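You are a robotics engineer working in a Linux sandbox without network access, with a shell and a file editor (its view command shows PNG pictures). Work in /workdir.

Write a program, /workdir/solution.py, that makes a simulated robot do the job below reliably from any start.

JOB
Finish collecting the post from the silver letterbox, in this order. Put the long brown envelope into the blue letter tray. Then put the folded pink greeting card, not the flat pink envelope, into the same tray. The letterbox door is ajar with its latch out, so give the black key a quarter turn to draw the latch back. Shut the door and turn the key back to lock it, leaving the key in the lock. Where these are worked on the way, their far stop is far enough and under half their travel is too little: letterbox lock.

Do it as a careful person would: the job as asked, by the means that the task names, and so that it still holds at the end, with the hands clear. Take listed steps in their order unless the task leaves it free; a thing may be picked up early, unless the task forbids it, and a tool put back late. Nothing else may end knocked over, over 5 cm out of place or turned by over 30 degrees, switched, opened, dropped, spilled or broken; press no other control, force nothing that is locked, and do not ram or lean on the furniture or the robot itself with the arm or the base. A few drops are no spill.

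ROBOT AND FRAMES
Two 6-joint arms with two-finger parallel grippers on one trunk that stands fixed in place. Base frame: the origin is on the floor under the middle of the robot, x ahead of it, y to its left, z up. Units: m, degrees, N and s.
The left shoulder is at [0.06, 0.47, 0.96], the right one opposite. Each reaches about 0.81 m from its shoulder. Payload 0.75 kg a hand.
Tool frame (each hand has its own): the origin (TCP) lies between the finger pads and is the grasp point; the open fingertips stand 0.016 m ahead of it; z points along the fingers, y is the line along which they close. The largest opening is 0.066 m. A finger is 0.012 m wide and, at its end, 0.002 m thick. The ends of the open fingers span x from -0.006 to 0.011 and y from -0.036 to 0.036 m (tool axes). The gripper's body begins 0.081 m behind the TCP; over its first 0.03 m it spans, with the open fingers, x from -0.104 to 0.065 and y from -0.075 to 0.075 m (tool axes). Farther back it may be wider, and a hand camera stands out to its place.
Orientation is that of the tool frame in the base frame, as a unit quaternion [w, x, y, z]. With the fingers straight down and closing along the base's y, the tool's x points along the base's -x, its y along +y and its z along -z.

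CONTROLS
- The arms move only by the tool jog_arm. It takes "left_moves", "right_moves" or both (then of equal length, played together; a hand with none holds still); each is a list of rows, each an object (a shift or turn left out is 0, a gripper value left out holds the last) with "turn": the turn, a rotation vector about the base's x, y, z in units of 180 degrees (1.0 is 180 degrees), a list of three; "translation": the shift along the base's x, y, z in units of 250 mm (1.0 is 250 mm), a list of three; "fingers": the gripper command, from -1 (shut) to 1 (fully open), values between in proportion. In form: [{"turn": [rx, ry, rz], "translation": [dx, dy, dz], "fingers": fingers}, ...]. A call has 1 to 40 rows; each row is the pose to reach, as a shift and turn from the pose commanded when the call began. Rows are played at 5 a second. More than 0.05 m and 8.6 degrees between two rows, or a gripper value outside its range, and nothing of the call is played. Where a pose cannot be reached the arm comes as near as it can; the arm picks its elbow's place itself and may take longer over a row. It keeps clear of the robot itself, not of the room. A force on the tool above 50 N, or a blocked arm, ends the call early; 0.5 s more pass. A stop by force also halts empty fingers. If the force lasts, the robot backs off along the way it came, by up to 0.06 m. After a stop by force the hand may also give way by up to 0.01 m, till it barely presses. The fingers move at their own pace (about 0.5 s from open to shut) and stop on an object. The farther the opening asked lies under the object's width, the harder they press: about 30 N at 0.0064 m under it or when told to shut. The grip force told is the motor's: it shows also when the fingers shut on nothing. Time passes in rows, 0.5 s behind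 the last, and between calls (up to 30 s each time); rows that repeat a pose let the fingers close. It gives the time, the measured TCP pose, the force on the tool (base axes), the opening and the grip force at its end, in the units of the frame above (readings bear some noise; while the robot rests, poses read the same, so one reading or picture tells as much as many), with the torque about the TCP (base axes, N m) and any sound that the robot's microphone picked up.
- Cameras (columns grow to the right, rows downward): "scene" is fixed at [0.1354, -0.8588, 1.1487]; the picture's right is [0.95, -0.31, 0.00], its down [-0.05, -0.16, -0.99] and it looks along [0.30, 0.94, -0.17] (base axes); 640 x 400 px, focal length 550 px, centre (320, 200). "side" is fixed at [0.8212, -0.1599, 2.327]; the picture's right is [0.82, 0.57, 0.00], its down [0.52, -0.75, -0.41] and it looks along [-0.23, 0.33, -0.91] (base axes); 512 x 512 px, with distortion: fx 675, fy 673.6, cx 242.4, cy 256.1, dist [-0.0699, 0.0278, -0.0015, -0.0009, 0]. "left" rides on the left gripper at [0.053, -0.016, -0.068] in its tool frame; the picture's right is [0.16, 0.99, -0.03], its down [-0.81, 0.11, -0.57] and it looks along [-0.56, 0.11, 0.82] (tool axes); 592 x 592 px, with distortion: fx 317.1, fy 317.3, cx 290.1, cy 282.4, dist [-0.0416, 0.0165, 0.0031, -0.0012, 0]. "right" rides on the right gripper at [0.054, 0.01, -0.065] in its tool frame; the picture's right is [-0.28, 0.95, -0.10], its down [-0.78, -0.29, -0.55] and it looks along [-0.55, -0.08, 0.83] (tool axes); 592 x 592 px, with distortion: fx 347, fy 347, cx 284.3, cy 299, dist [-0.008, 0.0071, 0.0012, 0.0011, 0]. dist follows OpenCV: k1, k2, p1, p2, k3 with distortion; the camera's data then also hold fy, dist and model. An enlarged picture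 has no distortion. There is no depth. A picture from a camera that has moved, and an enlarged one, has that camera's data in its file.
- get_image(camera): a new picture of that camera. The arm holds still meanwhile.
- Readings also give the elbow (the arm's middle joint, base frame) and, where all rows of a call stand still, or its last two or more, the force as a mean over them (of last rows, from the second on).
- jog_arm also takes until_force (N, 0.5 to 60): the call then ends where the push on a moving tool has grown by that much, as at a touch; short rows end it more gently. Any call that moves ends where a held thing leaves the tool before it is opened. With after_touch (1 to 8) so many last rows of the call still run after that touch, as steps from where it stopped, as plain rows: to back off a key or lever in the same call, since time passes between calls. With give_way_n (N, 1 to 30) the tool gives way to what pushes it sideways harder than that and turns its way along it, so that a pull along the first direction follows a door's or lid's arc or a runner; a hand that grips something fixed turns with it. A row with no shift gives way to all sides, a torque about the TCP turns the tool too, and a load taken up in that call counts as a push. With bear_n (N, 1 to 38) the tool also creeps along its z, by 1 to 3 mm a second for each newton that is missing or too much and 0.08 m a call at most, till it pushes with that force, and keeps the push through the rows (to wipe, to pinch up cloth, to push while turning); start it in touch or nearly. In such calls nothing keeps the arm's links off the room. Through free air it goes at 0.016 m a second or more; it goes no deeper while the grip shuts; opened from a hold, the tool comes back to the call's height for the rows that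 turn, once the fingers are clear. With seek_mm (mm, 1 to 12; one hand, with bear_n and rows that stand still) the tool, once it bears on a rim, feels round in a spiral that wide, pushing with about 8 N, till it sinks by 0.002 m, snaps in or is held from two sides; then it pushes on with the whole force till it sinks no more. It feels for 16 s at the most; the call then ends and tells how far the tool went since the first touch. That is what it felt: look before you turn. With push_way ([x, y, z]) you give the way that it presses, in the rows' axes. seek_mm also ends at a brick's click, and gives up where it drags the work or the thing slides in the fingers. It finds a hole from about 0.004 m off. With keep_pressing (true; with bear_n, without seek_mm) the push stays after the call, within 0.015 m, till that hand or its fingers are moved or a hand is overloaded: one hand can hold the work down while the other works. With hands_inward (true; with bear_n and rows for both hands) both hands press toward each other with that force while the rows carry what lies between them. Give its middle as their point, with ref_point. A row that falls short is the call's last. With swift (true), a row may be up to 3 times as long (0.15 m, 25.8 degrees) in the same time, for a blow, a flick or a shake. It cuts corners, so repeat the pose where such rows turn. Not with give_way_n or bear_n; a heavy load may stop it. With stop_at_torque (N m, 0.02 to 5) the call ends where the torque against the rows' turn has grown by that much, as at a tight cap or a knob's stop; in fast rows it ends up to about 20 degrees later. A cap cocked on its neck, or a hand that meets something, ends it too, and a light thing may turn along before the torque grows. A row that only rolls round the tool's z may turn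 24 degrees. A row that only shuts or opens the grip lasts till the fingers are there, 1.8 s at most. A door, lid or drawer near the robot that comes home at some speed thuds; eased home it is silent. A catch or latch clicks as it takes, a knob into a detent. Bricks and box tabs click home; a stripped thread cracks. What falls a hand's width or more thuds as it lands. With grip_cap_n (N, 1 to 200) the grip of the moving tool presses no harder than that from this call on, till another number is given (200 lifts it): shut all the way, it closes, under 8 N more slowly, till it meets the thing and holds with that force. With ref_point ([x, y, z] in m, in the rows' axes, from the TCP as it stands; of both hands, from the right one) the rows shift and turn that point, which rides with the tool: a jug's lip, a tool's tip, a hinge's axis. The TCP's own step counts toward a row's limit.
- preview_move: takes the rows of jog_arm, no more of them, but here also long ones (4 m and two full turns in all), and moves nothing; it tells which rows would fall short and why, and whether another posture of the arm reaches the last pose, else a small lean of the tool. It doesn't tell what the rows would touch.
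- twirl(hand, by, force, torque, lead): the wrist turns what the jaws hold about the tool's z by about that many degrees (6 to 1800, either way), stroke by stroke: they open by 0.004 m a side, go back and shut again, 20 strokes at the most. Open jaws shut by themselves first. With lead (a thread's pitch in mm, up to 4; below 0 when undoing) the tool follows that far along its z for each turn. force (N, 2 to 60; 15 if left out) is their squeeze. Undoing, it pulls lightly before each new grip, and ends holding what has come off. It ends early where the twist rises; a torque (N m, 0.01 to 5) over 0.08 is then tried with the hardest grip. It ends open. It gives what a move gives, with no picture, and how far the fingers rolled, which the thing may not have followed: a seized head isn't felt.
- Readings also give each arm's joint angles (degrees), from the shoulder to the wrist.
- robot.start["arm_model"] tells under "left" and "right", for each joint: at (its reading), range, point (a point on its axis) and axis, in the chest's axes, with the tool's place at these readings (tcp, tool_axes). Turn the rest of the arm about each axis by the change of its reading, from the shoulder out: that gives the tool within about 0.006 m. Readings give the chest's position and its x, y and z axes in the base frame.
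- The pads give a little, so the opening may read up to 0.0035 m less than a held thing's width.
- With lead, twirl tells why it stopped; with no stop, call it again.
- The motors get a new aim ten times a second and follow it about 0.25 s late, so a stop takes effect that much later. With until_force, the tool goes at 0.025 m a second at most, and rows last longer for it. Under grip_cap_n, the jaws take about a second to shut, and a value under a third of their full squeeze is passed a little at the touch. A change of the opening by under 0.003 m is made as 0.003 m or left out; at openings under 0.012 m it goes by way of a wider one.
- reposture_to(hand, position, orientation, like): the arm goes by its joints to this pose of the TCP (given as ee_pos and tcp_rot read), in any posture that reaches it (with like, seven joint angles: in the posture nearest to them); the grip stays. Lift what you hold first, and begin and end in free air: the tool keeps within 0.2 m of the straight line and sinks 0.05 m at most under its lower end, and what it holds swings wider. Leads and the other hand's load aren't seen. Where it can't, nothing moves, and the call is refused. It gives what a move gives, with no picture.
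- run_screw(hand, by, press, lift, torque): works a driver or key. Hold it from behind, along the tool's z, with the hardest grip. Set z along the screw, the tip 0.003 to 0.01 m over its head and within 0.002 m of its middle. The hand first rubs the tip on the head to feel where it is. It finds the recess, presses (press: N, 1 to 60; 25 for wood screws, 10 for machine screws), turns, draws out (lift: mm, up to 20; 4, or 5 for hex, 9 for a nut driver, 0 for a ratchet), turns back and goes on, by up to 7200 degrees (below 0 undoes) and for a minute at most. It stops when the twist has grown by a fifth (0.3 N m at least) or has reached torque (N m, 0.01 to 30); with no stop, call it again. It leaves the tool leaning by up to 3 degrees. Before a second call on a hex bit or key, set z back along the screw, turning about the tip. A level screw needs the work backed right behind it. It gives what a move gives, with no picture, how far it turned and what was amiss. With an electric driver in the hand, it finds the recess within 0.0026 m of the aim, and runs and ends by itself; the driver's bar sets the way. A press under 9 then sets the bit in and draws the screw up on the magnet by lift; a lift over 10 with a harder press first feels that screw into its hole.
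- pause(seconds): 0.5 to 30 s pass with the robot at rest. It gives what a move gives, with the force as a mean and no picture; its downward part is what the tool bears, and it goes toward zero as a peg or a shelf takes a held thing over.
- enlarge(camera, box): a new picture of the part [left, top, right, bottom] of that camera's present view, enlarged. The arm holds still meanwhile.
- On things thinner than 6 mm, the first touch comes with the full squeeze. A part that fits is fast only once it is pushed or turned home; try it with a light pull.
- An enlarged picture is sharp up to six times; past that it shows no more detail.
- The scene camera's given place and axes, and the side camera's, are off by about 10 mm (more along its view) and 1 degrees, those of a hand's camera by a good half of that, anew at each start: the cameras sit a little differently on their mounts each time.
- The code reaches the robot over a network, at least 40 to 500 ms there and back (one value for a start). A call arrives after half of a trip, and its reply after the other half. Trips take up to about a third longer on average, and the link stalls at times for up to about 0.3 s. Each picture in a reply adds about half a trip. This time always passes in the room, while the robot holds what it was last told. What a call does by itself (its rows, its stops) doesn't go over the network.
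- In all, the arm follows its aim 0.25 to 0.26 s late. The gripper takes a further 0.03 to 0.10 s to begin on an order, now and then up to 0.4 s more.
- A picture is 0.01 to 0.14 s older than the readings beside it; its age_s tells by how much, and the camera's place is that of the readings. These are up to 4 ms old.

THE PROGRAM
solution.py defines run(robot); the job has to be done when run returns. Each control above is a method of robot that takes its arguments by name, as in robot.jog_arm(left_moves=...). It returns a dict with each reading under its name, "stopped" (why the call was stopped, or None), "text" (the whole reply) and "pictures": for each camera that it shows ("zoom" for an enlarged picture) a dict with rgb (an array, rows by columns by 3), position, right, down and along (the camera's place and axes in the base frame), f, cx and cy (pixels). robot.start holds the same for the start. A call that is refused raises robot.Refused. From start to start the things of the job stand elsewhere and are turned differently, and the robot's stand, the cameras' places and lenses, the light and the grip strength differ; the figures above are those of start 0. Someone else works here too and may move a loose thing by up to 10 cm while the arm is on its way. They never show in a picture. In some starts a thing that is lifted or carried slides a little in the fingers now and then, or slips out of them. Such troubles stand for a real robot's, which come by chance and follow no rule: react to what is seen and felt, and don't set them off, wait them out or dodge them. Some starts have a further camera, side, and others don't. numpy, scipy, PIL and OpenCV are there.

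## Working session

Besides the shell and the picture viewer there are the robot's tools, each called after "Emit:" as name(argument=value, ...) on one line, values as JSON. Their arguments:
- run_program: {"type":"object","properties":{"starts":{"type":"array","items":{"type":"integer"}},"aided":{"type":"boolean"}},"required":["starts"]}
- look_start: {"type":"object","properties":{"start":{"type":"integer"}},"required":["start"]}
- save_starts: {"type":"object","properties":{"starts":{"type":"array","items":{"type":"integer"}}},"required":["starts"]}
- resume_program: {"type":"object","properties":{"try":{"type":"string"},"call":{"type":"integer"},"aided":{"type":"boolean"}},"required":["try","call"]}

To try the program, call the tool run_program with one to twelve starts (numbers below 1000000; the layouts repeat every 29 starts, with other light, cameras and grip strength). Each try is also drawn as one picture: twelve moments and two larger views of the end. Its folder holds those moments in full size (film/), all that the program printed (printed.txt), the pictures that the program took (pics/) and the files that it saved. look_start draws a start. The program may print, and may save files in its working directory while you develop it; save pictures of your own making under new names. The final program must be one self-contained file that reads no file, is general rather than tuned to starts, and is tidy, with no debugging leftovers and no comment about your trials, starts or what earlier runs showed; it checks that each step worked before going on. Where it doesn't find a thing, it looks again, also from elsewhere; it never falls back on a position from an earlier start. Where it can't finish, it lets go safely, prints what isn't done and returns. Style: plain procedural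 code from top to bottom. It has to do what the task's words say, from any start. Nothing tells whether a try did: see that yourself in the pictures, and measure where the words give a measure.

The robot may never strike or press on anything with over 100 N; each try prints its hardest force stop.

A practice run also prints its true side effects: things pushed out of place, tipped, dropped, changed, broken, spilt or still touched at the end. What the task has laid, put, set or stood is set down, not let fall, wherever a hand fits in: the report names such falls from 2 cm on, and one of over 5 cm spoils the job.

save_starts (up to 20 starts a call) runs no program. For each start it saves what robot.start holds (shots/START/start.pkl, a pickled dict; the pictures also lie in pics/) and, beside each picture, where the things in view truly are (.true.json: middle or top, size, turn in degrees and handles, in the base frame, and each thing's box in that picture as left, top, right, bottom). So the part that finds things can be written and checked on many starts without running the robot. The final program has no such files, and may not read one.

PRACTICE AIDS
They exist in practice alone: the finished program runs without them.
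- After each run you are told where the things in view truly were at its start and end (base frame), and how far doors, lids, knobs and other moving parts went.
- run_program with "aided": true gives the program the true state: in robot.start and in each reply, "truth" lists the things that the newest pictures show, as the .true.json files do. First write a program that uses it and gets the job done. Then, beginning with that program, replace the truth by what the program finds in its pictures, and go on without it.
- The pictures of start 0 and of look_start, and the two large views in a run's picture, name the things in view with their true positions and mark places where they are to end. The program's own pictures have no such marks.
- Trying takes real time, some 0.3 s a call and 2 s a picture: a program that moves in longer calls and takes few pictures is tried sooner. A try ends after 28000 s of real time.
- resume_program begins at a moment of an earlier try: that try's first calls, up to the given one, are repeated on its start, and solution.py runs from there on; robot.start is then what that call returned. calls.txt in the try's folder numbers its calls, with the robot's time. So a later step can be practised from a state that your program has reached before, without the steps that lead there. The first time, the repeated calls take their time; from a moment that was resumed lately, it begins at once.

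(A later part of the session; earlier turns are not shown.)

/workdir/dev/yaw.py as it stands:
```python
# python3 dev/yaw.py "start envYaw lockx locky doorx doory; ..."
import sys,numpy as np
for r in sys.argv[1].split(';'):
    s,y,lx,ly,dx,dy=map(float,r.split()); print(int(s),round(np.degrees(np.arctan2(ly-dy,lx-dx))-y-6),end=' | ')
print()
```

View /workdir/tmp/ends.png

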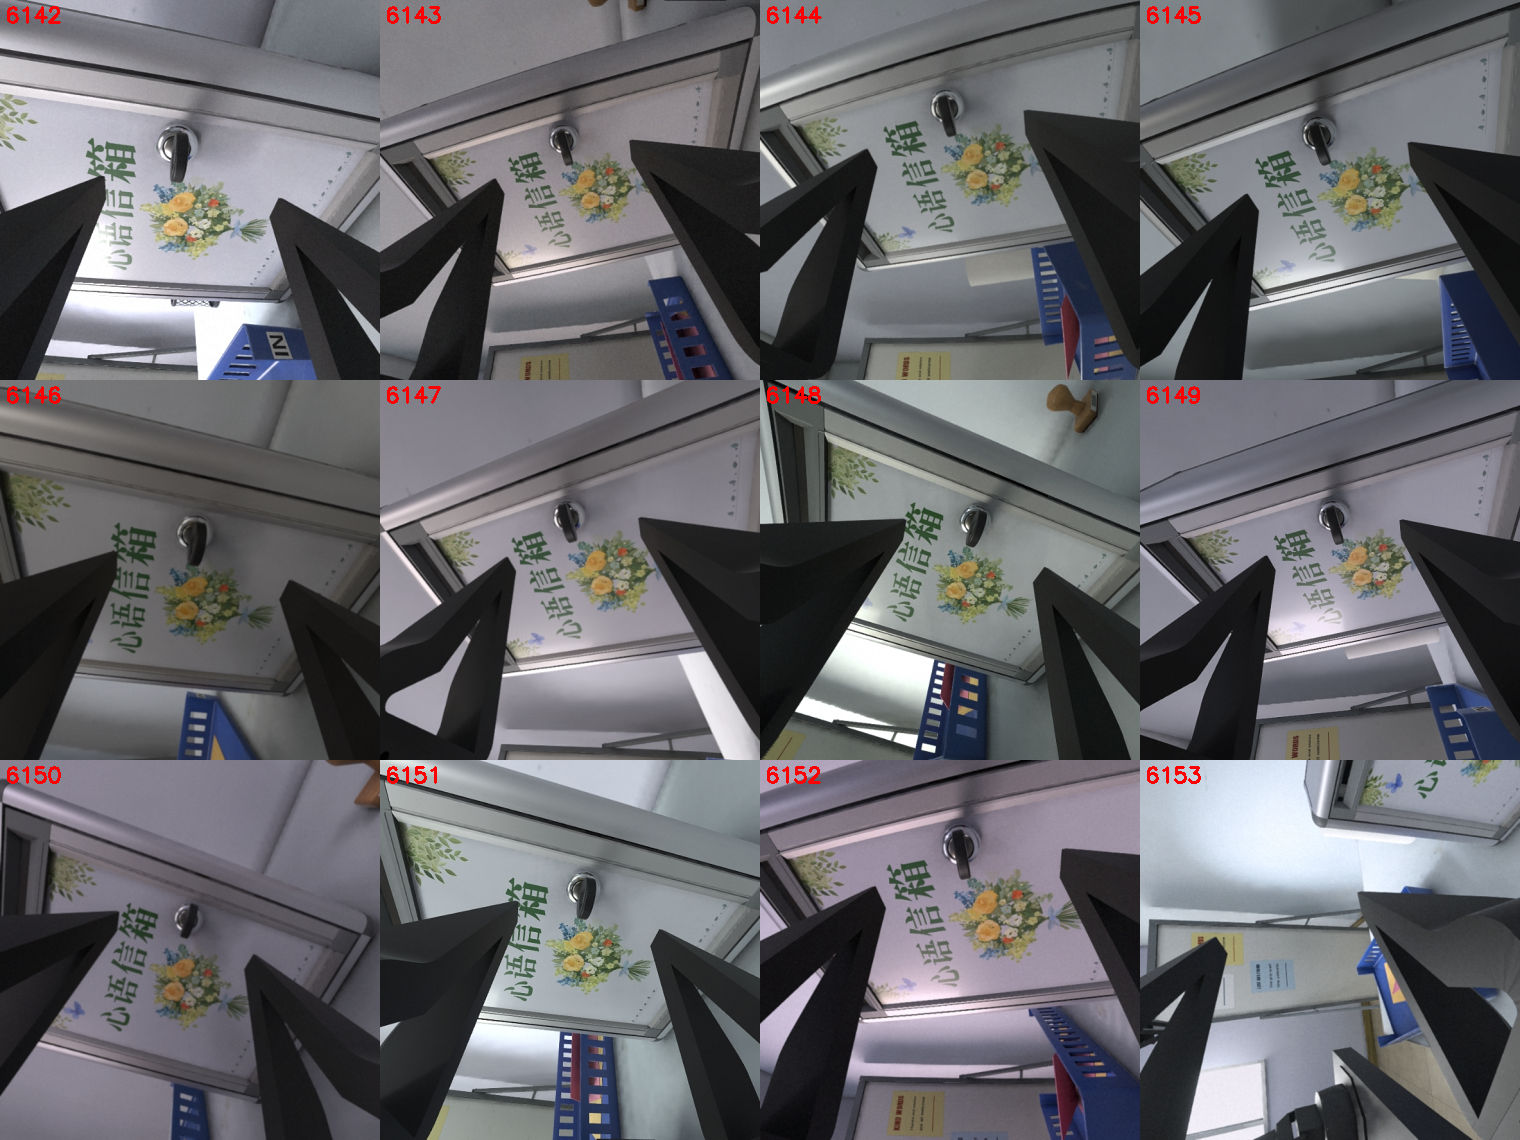

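View /workdir/runs/090_start6153/film.png

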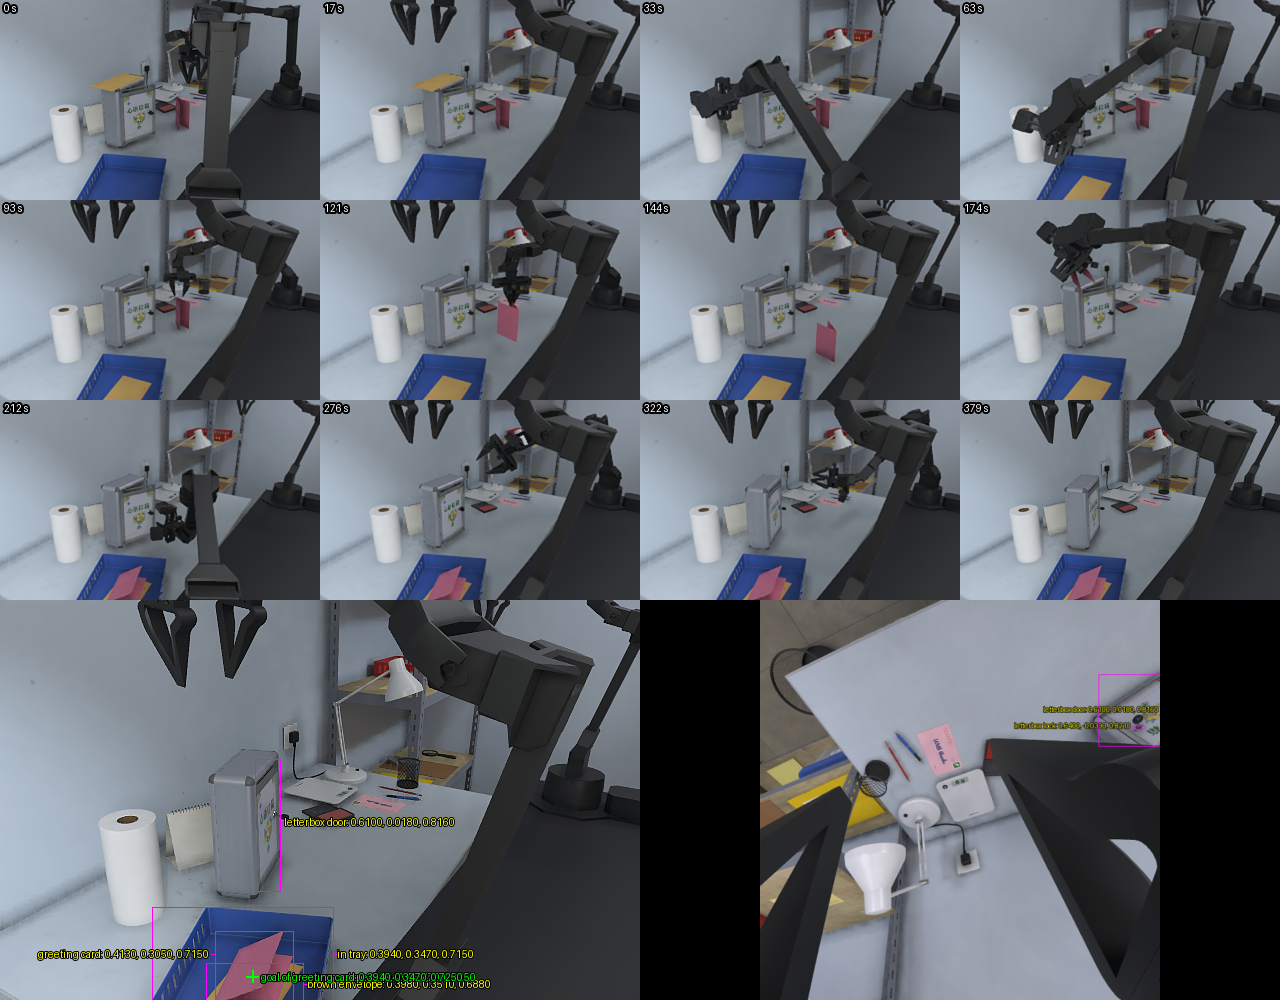

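View /workdir/runs/090_start6146/film.png

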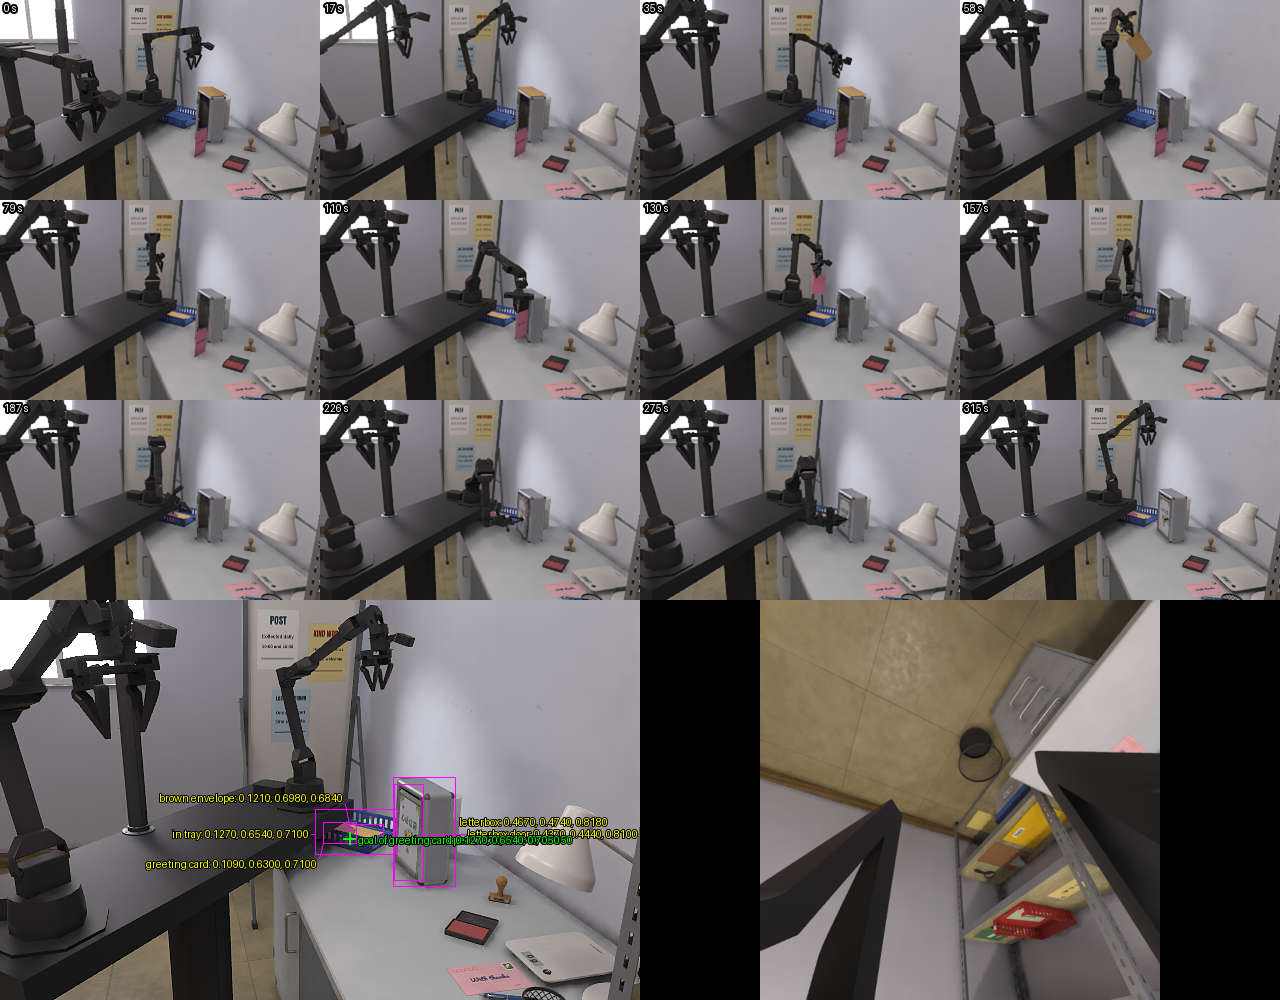

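Emit:
run_program(starts=[6154,6155,6156,6157,6158,6159,6160,6161,6162,6163,6164,6165])

```text
start 6154: the program ran to its end; ended at 286 s after 131 calls; force stops 0; side effects: none; picture: runs/091_start6154/film.png
truly, at the start (base frame, m): brown envelope middle [0.506, -0.494, 0.988], turned -141.0 degrees; in tray middle [0.652, -0.117, 0.734], turned 48.0 degrees; greeting card middle [0.263, -0.233, 0.775], turned -167.0 degrees; letterbox lock middle [0.372, -0.462, 0.842], turned to 0.0 degrees (shut 0.0, open 90.0); letterbox door middle [0.433, -0.439, 0.837], turned to 25.0 degrees (shut 0.0, open 112.0); black key middle [0.376, -0.445, 0.842], turned -76.0 degrees; letterbox middle [0.477, -0.505, 0.845], turned -141.0 degrees
truly, at the end (base frame, m): brown envelope middle [0.683, -0.143, 0.707], turned -35.0 degrees; in tray middle [0.648, -0.118, 0.734], turned 49.0 degrees; greeting card middle [0.669, -0.105, 0.735], turned 91.0 degrees; letterbox lock middle [0.408, -0.524, 0.842], turned to 0.1 degrees (shut 0.0, open 90.0); letterbox door middle [0.453, -0.476, 0.837], turned to 0.2 degrees (shut 0.0, open 112.0); black key middle [0.404, -0.507, 0.842], turned -48.0 degrees; letterbox middle [0.482, -0.509, 0.845], turned -139.0 degrees
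truly, parts that move: letterbox lock turns from 0 (shut) to 90 (open) degrees: 0 at the start, 0 to 90 on the way, 0.1 at the end; letterbox door turns from 0 (shut) to 112 (open) degrees: 25 at the start, -0 to 25 on the way, 0.2 at the end; cabinet door turns from 0 (shut) to 115 (open) degrees: 0 at the start, 0 to 0 on the way, 0 at the end

start 6155: the program ran to its end; ended at 278 s after 144 calls; force stops 0; side effects: none; picture: runs/091_start6155/film.png
truly, at the start (base frame, m): brown envelope middle [0.617, 0.094, 0.929], turned -85.0 degrees; in tray middle [0.424, 0.383, 0.69], turned -68.0 degrees; greeting card middle [0.399, -0.038, 0.728], turned -110.0 degrees; letterbox lock middle [0.521, 0.008, 0.792], turned to 0.0 degrees (shut 0.0, open 90.0); letterbox door middle [0.536, 0.068, 0.787], turned to 25.0 degrees (shut 0.0, open 112.0); black key middle [0.51, 0.019, 0.791], turned -20.0 degrees; letterbox middle [0.611, 0.068, 0.795], turned -85.0 degrees
truly, at the end (base frame, m): brown envelope middle [0.464, 0.4, 0.664], turned 20.0 degrees; in tray middle [0.424, 0.383, 0.69], turned -68.0 degrees; greeting card middle [0.468, 0.38, 0.691], turned 93.0 degrees; letterbox lock middle [0.596, 0.021, 0.792], turned to 0.2 degrees (shut 0.0, open 90.0); letterbox door middle [0.555, 0.067, 0.787], turned to 0.2 degrees (shut 0.0, open 112.0)
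truly, parts that move: letterbox lock turns from 0 (shut) to 90 (open) degrees: 0 at the start, 0 to 90 on the way, 0.2 at the end; letterbox door turns from 0 (shut) to 112 (open) degrees: 25 at the start, -0 to 25 on the way, 0.2 at the end; cabinet door turns from 0 (shut) to 115 (open) degrees: 0 at the start, 0 to 0 on the way, 0 at the end

start 6156: the program ran to its end; ended at 363 s after 152 calls; force stops 0; side effects: none; picture: runs/091_start6156/film.png
truly, at the start (base frame, m): brown envelope middle [0.627, 0.026, 0.953], turned -89.0 degrees; in tray middle [0.432, 0.325, 0.71], turned 92.0 degrees; greeting card middle [0.384, -0.348, 0.749], turned -126.0 degrees; letterbox lock middle [0.523, -0.055, 0.813], turned to 0.0 degrees (shut 0.0, open 90.0); letterbox door middle [0.542, 0.005, 0.808], turned to 25.0 degrees (shut 0.0, open 112.0); black key middle [0.512, -0.042, 0.813], turned -24.0 degrees
truly, at the end (base frame, m): brown envelope middle [0.473, 0.304, 0.684], turned 0.0 degrees; in tray middle [0.432, 0.325, 0.71], turned 92.0 degrees; greeting card middle [0.492, 0.316, 0.71], turned -86.0 degrees; letterbox lock middle [0.59, -0.065, 0.813], turned to 0.1 degrees (shut 0.0, open 90.0); letterbox door middle [0.58, -0.003, 0.808], turned to 0.2 degrees (shut 0.0, open 112.0)
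truly, parts that move: letterbox lock turns from 0 (shut) to 90 (open) degrees: 0 at the start, 0 to 90 on the way, 0.1 at the end; letterbox door turns from 0 (shut) to 112 (open) degrees: 25 at the start, -0 to 25 on the way, 0.2 at the end; letter scale tare button slides from 0 (shut) to 2 (open) mm: -0 at the start, -0 to -0 on the way, -0 at the end

start 6157: the program ran to its end; ended at 249 s after 124 calls; force stops 0; side effects: none; picture: runs/091_start6157/film.png
truly, at the start (base frame, m): brown envelope middle [0.626, 0.031, 0.943], turned -90.0 degrees; in tray middle [0.419, 0.306, 0.701], turned -82.0 degrees; greeting card middle [0.412, -0.146, 0.74], turned -32.0 degrees; letterbox lock middle [0.521, -0.048, 0.804], turned to 0.0 degrees (shut 0.0, open 90.0); letterbox door middle [0.542, 0.011, 0.799], turned to 25.0 degrees (shut 0.0, open 112.0); black key middle [0.511, -0.035, 0.803], turned -25.0 degrees; letterbox middle [0.617, 0.004, 0.806], turned -90.0 degrees
truly, at the end (base frame, m): brown envelope middle [0.466, 0.306, 0.675], turned 10.0 degrees; in tray middle [0.419, 0.306, 0.701], turned -82.0 degrees; greeting card middle [0.463, 0.339, 0.701], turned -55.0 degrees; letterbox lock middle [0.603, -0.057, 0.804], turned to 0.1 degrees (shut 0.0, open 90.0); letterbox door middle [0.59, 0.004, 0.799], turned to -0.0 degrees (shut 0.0, open 112.0)
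truly, parts that move: letterbox lock turns from 0 (shut) to 90 (open) degrees: 0 at the start, 0 to 90 on the way, 0.1 at the end; letterbox door turns from 0 (shut) to 112 (open) degrees: 25 at the start, -0 to 25 on the way, -0 at the end; cabinet door turns from 0 (shut) to 115 (open) degrees: 0 at the start, 0 to 0 on the way, 0 at the end

start 6158: the program ran to its end; ended at 298 s after 141 calls; force stops 0; side effects: none; picture: runs/091_start6158/film.png
truly, at the start (base frame, m): brown envelope middle [0.483, 0.452, 0.94], turned -50.0 degrees; in tray middle [0.161, 0.649, 0.7], turned 159.0 degrees; greeting card middle [0.267, 0.201, 0.738], turned -93.0 degrees; letterbox lock middle [0.454, 0.326, 0.802], turned to 0.0 degrees (shut 0.0, open 90.0); letterbox door middle [0.431, 0.384, 0.797], turned to 25.0 degrees (shut 0.0, open 112.0); letterbox middle [0.493, 0.426, 0.805], turned -50.0 degrees; black key middle [0.438, 0.329, 0.801], turned 15.0 degrees
truly, at the end (base frame, m): brown envelope middle [0.155, 0.644, 0.674], turned -115.0 degrees; in tray middle [0.161, 0.649, 0.7], turned 159.0 degrees; greeting card middle [0.177, 0.627, 0.7], turned 158.0 degrees; letterbox lock middle [0.513, 0.361, 0.802], turned to 0.0 degrees (shut 0.0, open 90.0); letterbox door middle [0.466, 0.401, 0.797], turned to 0.0 degrees (shut 0.0, open 112.0)
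truly, parts that move: letterbox lock turns from 0 (shut) to 90 (open) degrees: 0 at the start, 0 to 90 on the way, 0 at the end; letterbox door turns from 0 (shut) to 112 (open) degrees: 25 at the start, -0 to 25 on the way, 0 at the end

start 6159: the program ran to its end; ended at 264 s after 125 calls; force stops 0; side effects: none; picture: runs/091_start6159/film.png
truly, at the start (base frame, m): brown envelope middle [0.451, 0.504, 0.971], turned -46.0 degrees; in tray middle [0.126, 0.671, 0.722], turned 59.0 degrees; greeting card middle [0.302, 0.224, 0.762], turned -99.0 degrees; letterbox lock middle [0.429, 0.371, 0.828], turned to 0.0 degrees (shut 0.0, open 90.0); letterbox door middle [0.402, 0.429, 0.823], turned to 25.0 degrees (shut 0.0, open 112.0); black key middle [0.413, 0.373, 0.828], turned 19.0 degrees; letterbox middle [0.463, 0.478, 0.831], turned -46.0 degrees
truly, at the end (base frame, m): brown envelope middle [0.152, 0.676, 0.695], turned -44.0 degrees; in tray middle [0.126, 0.671, 0.722], turned 59.0 degrees; greeting card middle [0.13, 0.665, 0.723], turned 25.0 degrees; letterbox lock middle [0.484, 0.408, 0.828], turned to 0.0 degrees (shut 0.0, open 90.0); letterbox door middle [0.429, 0.443, 0.823], turned to -0.0 degrees (shut 0.0, open 112.0); letterbox middle [0.456, 0.476, 0.831], turned -39.0 degrees; black key middle [0.469, 0.401, 0.828], turned 54.0 degrees
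truly, parts that move: letterbox lock turns from 0 (shut) to 90 (open) degrees: 0 at the start, 0 to 90 on the way, 0 at the end; letterbox door turns from 0 (shut) to 112 (open) degrees: 25 at the start, -0 to 25 on the way, -0 at the end

start 6160: the program ran to its end; ended at 343 s after 156 calls; force stops 0; side effects: none; picture: runs/091_start6160/film.png
truly, at the start (base frame, m): brown envelope middle [0.62, 0.008, 0.933], turned -96.0 degrees; in tray middle [0.55, 0.315, 0.693], turned -94.0 degrees; greeting card middle [0.499, -0.248, 0.732], turned 95.0 degrees; letterbox lock middle [0.509, -0.059, 0.795], turned to 0.0 degrees (shut 0.0, open 90.0); letterbox door middle [0.535, -0.003, 0.79], turned to 25.0 degrees (shut 0.0, open 112.0); black key middle [0.5, -0.045, 0.795], turned -31.0 degrees; letterbox middle [0.609, -0.017, 0.798], turned -96.0 degrees
truly, at the end (base frame, m): brown envelope middle [0.597, 0.317, 0.667], turned -4.0 degrees; in tray middle [0.55, 0.315, 0.693], turned -94.0 degrees; greeting card middle [0.553, 0.304, 0.694], turned 84.0 degrees; letterbox lock middle [0.575, -0.075, 0.795], turned to 0.0 degrees (shut 0.0, open 90.0); letterbox door middle [0.572, -0.013, 0.79], turned to 0.2 degrees (shut 0.0, open 112.0)
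truly, parts that move: letterbox lock turns from 0 (shut) to 90 (open) degrees: 0 at the start, 0 to 90 on the way, 0 at the end; letterbox door turns from 0 (shut) to 112 (open) degrees: 25 at the start, -0 to 25 on the way, 0.2 at the end; letter scale tare button slides from 0 (shut) to 2 (open) mm: -0 at the start, -0 to -0 on the way, -0 at the end

start 6161: the program ran to its end; ended at 328 s after 152 calls; force stops 0; side effects: none; picture: runs/091_start6161/film.png
truly, at the start (base frame, m): brown envelope middle [0.636, 0.046, 0.986], turned -89.0 degrees; in tray middle [0.453, 0.402, 0.732], turned 167.0 degrees; greeting card middle [0.251, -0.246, 0.773], turned -144.0 degrees; letterbox lock middle [0.527, -0.038, 0.84], turned to 0.0 degrees (shut 0.0, open 90.0); letterbox door middle [0.548, 0.024, 0.835], turned to 25.0 degrees (shut 0.0, open 112.0); black key middle [0.516, -0.025, 0.839], turned -24.0 degrees; letterbox middle [0.627, 0.018, 0.843], turned -89.0 degrees
truly, at the end (base frame, m): brown envelope middle [0.449, 0.352, 0.705], turned -102.0 degrees; in tray middle [0.453, 0.402, 0.732], turned 167.0 degrees; greeting card middle [0.441, 0.394, 0.733], turned -14.0 degrees; letterbox lock middle [0.601, -0.038, 0.84], turned to 0.0 degrees (shut 0.0, open 90.0); letterbox door middle [0.588, 0.026, 0.835], turned to 0.1 degrees (shut 0.0, open 112.0)
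truly, parts that move: letterbox lock turns from 0 (shut) to 90 (open) degrees: 0 at the start, 0 to 90 on the way, 0 at the end; letterbox door turns from 0 (shut) to 112 (open) degrees: 25 at the start, -0 to 25 on the way, 0.1 at the end

start 6162: the program ran to its end; ended at 294 s after 154 calls; force stops 0; side effects: none; picture: runs/091_start6162/film.png
truly, at the start (base frame, m): brown envelope middle [0.622, 0.107, 0.967], turned -85.0 degrees; in tray middle [0.454, 0.379, 0.716], turned -21.0 degrees; greeting card middle [0.311, -0.049, 0.756], turned -119.0 degrees; letterbox lock middle [0.521, 0.016, 0.822], turned to 0.0 degrees (shut 0.0, open 90.0); letterbox door middle [0.537, 0.079, 0.817], turned to 25.0 degrees (shut 0.0, open 112.0); black key middle [0.51, 0.028, 0.822], turned -20.0 degrees; letterbox middle [0.615, 0.078, 0.825], turned -85.0 degrees
truly, at the end (base frame, m): brown envelope middle [0.471, 0.425, 0.689], turned 68.0 degrees; in tray middle [0.454, 0.379, 0.716], turned -21.0 degrees; greeting card middle [0.454, 0.396, 0.716], turned -15.0 degrees; letterbox lock middle [0.594, 0.009, 0.822], turned to 0.1 degrees (shut 0.0, open 90.0); letterbox door middle [0.577, 0.072, 0.817], turned to 0.1 degrees (shut 0.0, open 112.0)
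truly, parts that move: letterbox lock turns from 0 (shut) to 90 (open) degrees: 0 at the start, 0 to 90 on the way, 0.1 at the end; letterbox door turns from 0 (shut) to 112 (open) degrees: 25 at the start, -0 to 25 on the way, 0.1 at the end

start 6163: the program ran to its end; ended at 297 s after 126 calls; force stops 0; side effects: none; picture: runs/091_start6163/film.png
truly, at the start (base frame, m): brown envelope middle [0.622, -0.025, 0.935], turned -94.0 degrees; in tray middle [0.609, 0.284, 0.692], turned 17.0 degrees; greeting card middle [0.394, -0.35, 0.731], turned -87.0 degrees; letterbox lock middle [0.512, -0.096, 0.795], turned to 0.0 degrees (shut 0.0, open 90.0); letterbox door middle [0.536, -0.038, 0.79], turned to 25.0 degrees (shut 0.0, open 112.0); black key middle [0.502, -0.082, 0.795], turned -29.0 degrees; letterbox middle [0.611, -0.051, 0.798], turned -94.0 degrees
truly, at the end (base frame, m): brown envelope middle [0.615, 0.262, 0.666], turned -74.0 degrees; in tray middle [0.609, 0.284, 0.692], turned 17.0 degrees; greeting card middle [0.355, -0.037, 0.731], turned 42.0 degrees; letterbox lock middle [0.512, -0.096, 0.795], turned to 0.0 degrees (shut 0.0, open 90.0); letterbox door middle [0.536, -0.038, 0.79], turned to 25.0 degrees (shut 0.0, open 112.0)
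truly, parts that move: letterbox lock turns from 0 (shut) to 90 (open) degrees: 0 at the start, 0 to 0 on the way, 0 at the end; letterbox door turns from 0 (shut) to 112 (open) degrees: 25 at the start, 25 to 25 on the way, 25 at the end; letter scale tare button slides from 0 (shut) to 2 (open) mm: -0 at the start, -0 to -0 on the way, -0 at the end
Not done: the card isn't in the tray, and the letterbox isn't locked

start 6164: the program ran to its end; ended at 299 s after 131 calls; force stops 0; side effects: none; picture: runs/091_start6164/film.png
truly, at the start (base frame, m): brown envelope middle [0.462, 0.457, 0.961], turned -47.0 degrees; in tray middle [0.18, 0.657, 0.712], turned -161.0 degrees; greeting card middle [0.444, 0.122, 0.751], turned -46.0 degrees; letterbox lock middle [0.438, 0.324, 0.817], turned to 0.0 degrees (shut 0.0, open 90.0); letterbox door middle [0.412, 0.383, 0.812], turned to 25.0 degrees (shut 0.0, open 112.0); black key middle [0.421, 0.327, 0.817], turned 18.0 degrees; letterbox middle [0.474, 0.43, 0.82], turned -47.0 degrees
truly, at the end (base frame, m): brown envelope middle [0.23, 0.653, 0.685], turned -71.0 degrees; in tray middle [0.18, 0.657, 0.712], turned -161.0 degrees; greeting card middle [0.187, 0.651, 0.712], turned -161.0 degrees; letterbox lock middle [0.499, 0.362, 0.817], turned to 0.1 degrees (shut 0.0, open 90.0); letterbox door middle [0.446, 0.399, 0.812], turned to 0.0 degrees (shut 0.0, open 112.0)
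truly, parts that move: letterbox lock turns from 0 (shut) to 90 (open) degrees: 0 at the start, 0 to 90 on the way, 0.1 at the end; letterbox door turns from 0 (shut) to 112 (open) degrees: 25 at the start, -0 to 25 on the way, 0 at the end

start 6165: the program ran to its end; ended at 232 s after 119 calls; force stops 0; side effects: none; picture: runs/091_start6165/film.png
truly, at the start (base frame, m): brown envelope middle [0.65, 0.167, 1.058], turned -85.0 degrees; in tray middle [0.621, 0.439, 0.784], turned -103.0 degrees; greeting card middle [0.349, -0.098, 0.829], turned -117.0 degrees; letterbox lock middle [0.541, 0.066, 0.9], turned to 0.0 degrees (shut 0.0, open 90.0); letterbox door middle [0.558, 0.135, 0.895], turned to 25.0 degrees (shut 0.0, open 112.0); black key middle [0.528, 0.079, 0.9], turned -20.0 degrees; letterbox middle [0.643, 0.134, 0.904], turned -85.0 degrees
truly, at the end (base frame, m): brown envelope middle [0.648, 0.447, 0.755], turned -11.0 degrees; in tray middle [0.621, 0.439, 0.784], turned -103.0 degrees; greeting card middle [0.635, 0.417, 0.785], turned 65.0 degrees; letterbox lock middle [0.619, 0.065, 0.9], turned to 0.0 degrees (shut 0.0, open 90.0); letterbox door middle [0.6, 0.133, 0.895], turned to 0.0 degrees (shut 0.0, open 112.0)
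truly, parts that move: letterbox lock turns from 0 (shut) to 90 (open) degrees: 0 at the start, 0 to 90 on the way, 0 at the end; letterbox door turns from 0 (shut) to 112 (open) degrees: 25 at the start, -0 to 25.1 on the way, 0 at the end
```

```bash
cd /workdir
sed -n '95,185p' runs/090_start6153/calls.txt | cut -c1-110
```

```text
95 212.9 s get_image
96 214.6 s jog_arm
97 215.9 s jog_arm
98 217.2 s jog_arm
99 219.4 s jog_arm
100 220.7 s jog_arm
101 221.9 s jog_arm
102 223.1 s jog_arm
103 224.2 s jog_arm
104 225.1 s jog_arm
105 226.2 s jog_arm
106 227.5 s jog_arm
107 229.7 s jog_arm
108 231.0 s jog_arm
109 232.2 s pause
110 232.4 s get_image
111 241.7 s jog_arm
112 243.8 s jog_arm
113 249.5 s jog_arm
114 250.7 s pause
115 250.9 s get_image
116 260.1 s jog_arm
117 261.4 s jog_arm
118 262.7 s jog_arm
119 266.8 s jog_arm
120 269.7 s jog_arm
121 275.6 s jog_arm
122 276.8 s pause
123 277.0 s get_image
124 285.8 s jog_arm
125 287.3 s jog_arm
126 288.5 s pause
127 288.7 s get_image
128 290.4 s jog_arm
129 291.7 s jog_arm
130 292.6 s jog_arm
131 293.6 s jog_arm
132 294.9 s jog_arm
133 296.1 s jog_arm
134 297.4 s jog_arm
135 298.5 s jog_arm
136 299.8 s jog_arm
137 300.9 s jog_arm
138 302.1 s jog_arm
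139 303.2 s jog_arm
140 304.3 s jog_arm
141 305.7 s jog_arm
142 307.1 s jog_arm
143 309.7 s jog_arm
144 311.0 s jog_arm
145 313.1 s jog_arm
146 314.4 s jog_arm
147 315.6 s pause
148 315.9 s get_image
149 321.9 s jog_arm
150 323.1 s pause
151 323.3 s get_image
152 331.6 s jog_arm
153 333.1 s jog_arm
154 334.3 s pause
155 334.5 s get_image
156 336.2 s jog_arm
157 337.6 s jog_arm
158 338.5 s jog_arm
159 339.4 s jog_arm
160 340.3 s jog_arm
161 341.6 s jog_arm
162 342.9 s jog_arm
163 344.2 s jog_arm
164 345.5 s jog_arm
165 346.6 s jog_arm
166 347.7 s jog_arm
167 348.9 s jog_arm
168 350.8 s jog_arm
169 352.1 s jog_arm
170 354.2 s jog_arm
171 355.5 s jog_arm
172 356.7 s pause
173 356.9 s get_image
174 364.6 s jog_arm
175 365.9 s pause
176 366.1 s get_image
177 372.4 s jog_arm
178 373.6 s pause
179 373.9 s get_image
180 379.1 s jog_arm
```

```bash
cd /workdir && for d in runs/091_start*; do echo "$d: $(cat $d/printed.txt | tr '\n' ' ' | cut -c1-200)"; done | grep -v ': $'; python3 dev/yaw.py "6154 -141 0.408 -0.524 0.453 -0.476; 6155 -85 0.596 0.021 0.555 0.067; 6156 -89 0.59 -0.065 0.58 -0.003; 6157 -90 0.603 -0.057 0.59 0.004; 6158 -50 0.513 0.361 0.466 0.401; 6159 -46 0.484 0.408 0.429 0.443; 6160 -96 0.575 -0.075 0.572 -0.013; 6161 -89 0.601 -0.038 0.588 0.026; 6162 -85 0.594 0.009 0.577 0.072; 6164 -47 0.499 0.362 0.446 0.399; 6165 -85 0.619 0.065 0.6 0.133"; ls runs/091_start6163/pics | grep png | tr '\n' ' '; tail -50 runs/091_start6163/calls.txt | tr '\n' ';'
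```

```text
runs/091_start6163: Not done: the card isn't in the tray, and the letterbox isn't locked 
6154 2 | 6155 31 | 6156 2 | 6157 6 | 6158 4 | 6159 8 | 6160 3 | 6161 4 | 6162 4 | 6164 6 | 6165 5 | 
000_left.png 000_right.png 000_scene.png 000_side.png 004_left.png 008_left.png 013_right.png 016_right.png 017_scene.png 018_side.png 022_left.png 025_left.png 033_left.png 038_left.png 048_left.png 053_right.png 057_right.png 065_right.png 078_right.png 079_scene.png 080_side.png 085_left.png 090_right.png 091_scene.png 092_side.png 097_left.png 102_right.png 103_scene.png 104_side.png 109_left.png 113_right.png 114_scene.png 115_side.png 120_left.png 124_right.png 125_scene.png 126_side.png 131_left.png 135_right.png 136_scene.png 137_side.png 142_left.png 146_right.png 147_scene.png 148_side.png 77 181.1 s jog_arm;78 182.2 s pause;79 182.2 s get_image;80 187.7 s jog_arm;81 190.9 s jog_arm;82 191.9 s pause;83 192.0 s get_image;84 192.1 s get_image;85 192.2 s get_image;86 201.2 s jog_arm;87 206.5 s jog_arm;88 207.5 s pause;89 207.6 s get_image;90 213.0 s jog_arm;91 216.2 s jog_arm;92 217.3 s pause;93 217.3 s get_image;94 217.4 s get_image;95 217.5 s get_image;96 226.7 s jog_arm;97 232.0 s jog_arm;98 233.1 s pause;99 233.1 s get_image;100 238.6 s jog_arm;101 241.8 s jog_arm;102 242.8 s pause;103 242.8 s get_image;104 242.9 s get_image;105 243.0 s get_image;106 252.2 s jog_arm;107 257.4 s jog_arm;108 258.5 s pause;109 258.6 s get_image;110 264.0 s jog_arm;111 267.2 s jog_arm;112 268.2 s pause;113 268.3 s get_image;114 268.4 s get_image;115 268.4 s get_image;116 277.4 s jog_arm;117 282.7 s jog_arm;118 283.7 s pause;119 283.8 s get_image;120 289.2 s jog_arm;121 292.4 s jog_arm;122 293.4 s pause;123 293.5 s get_image;124 293.6 s get_image;125 293.7 s get_image;126 297.2 s jog_arm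;
```

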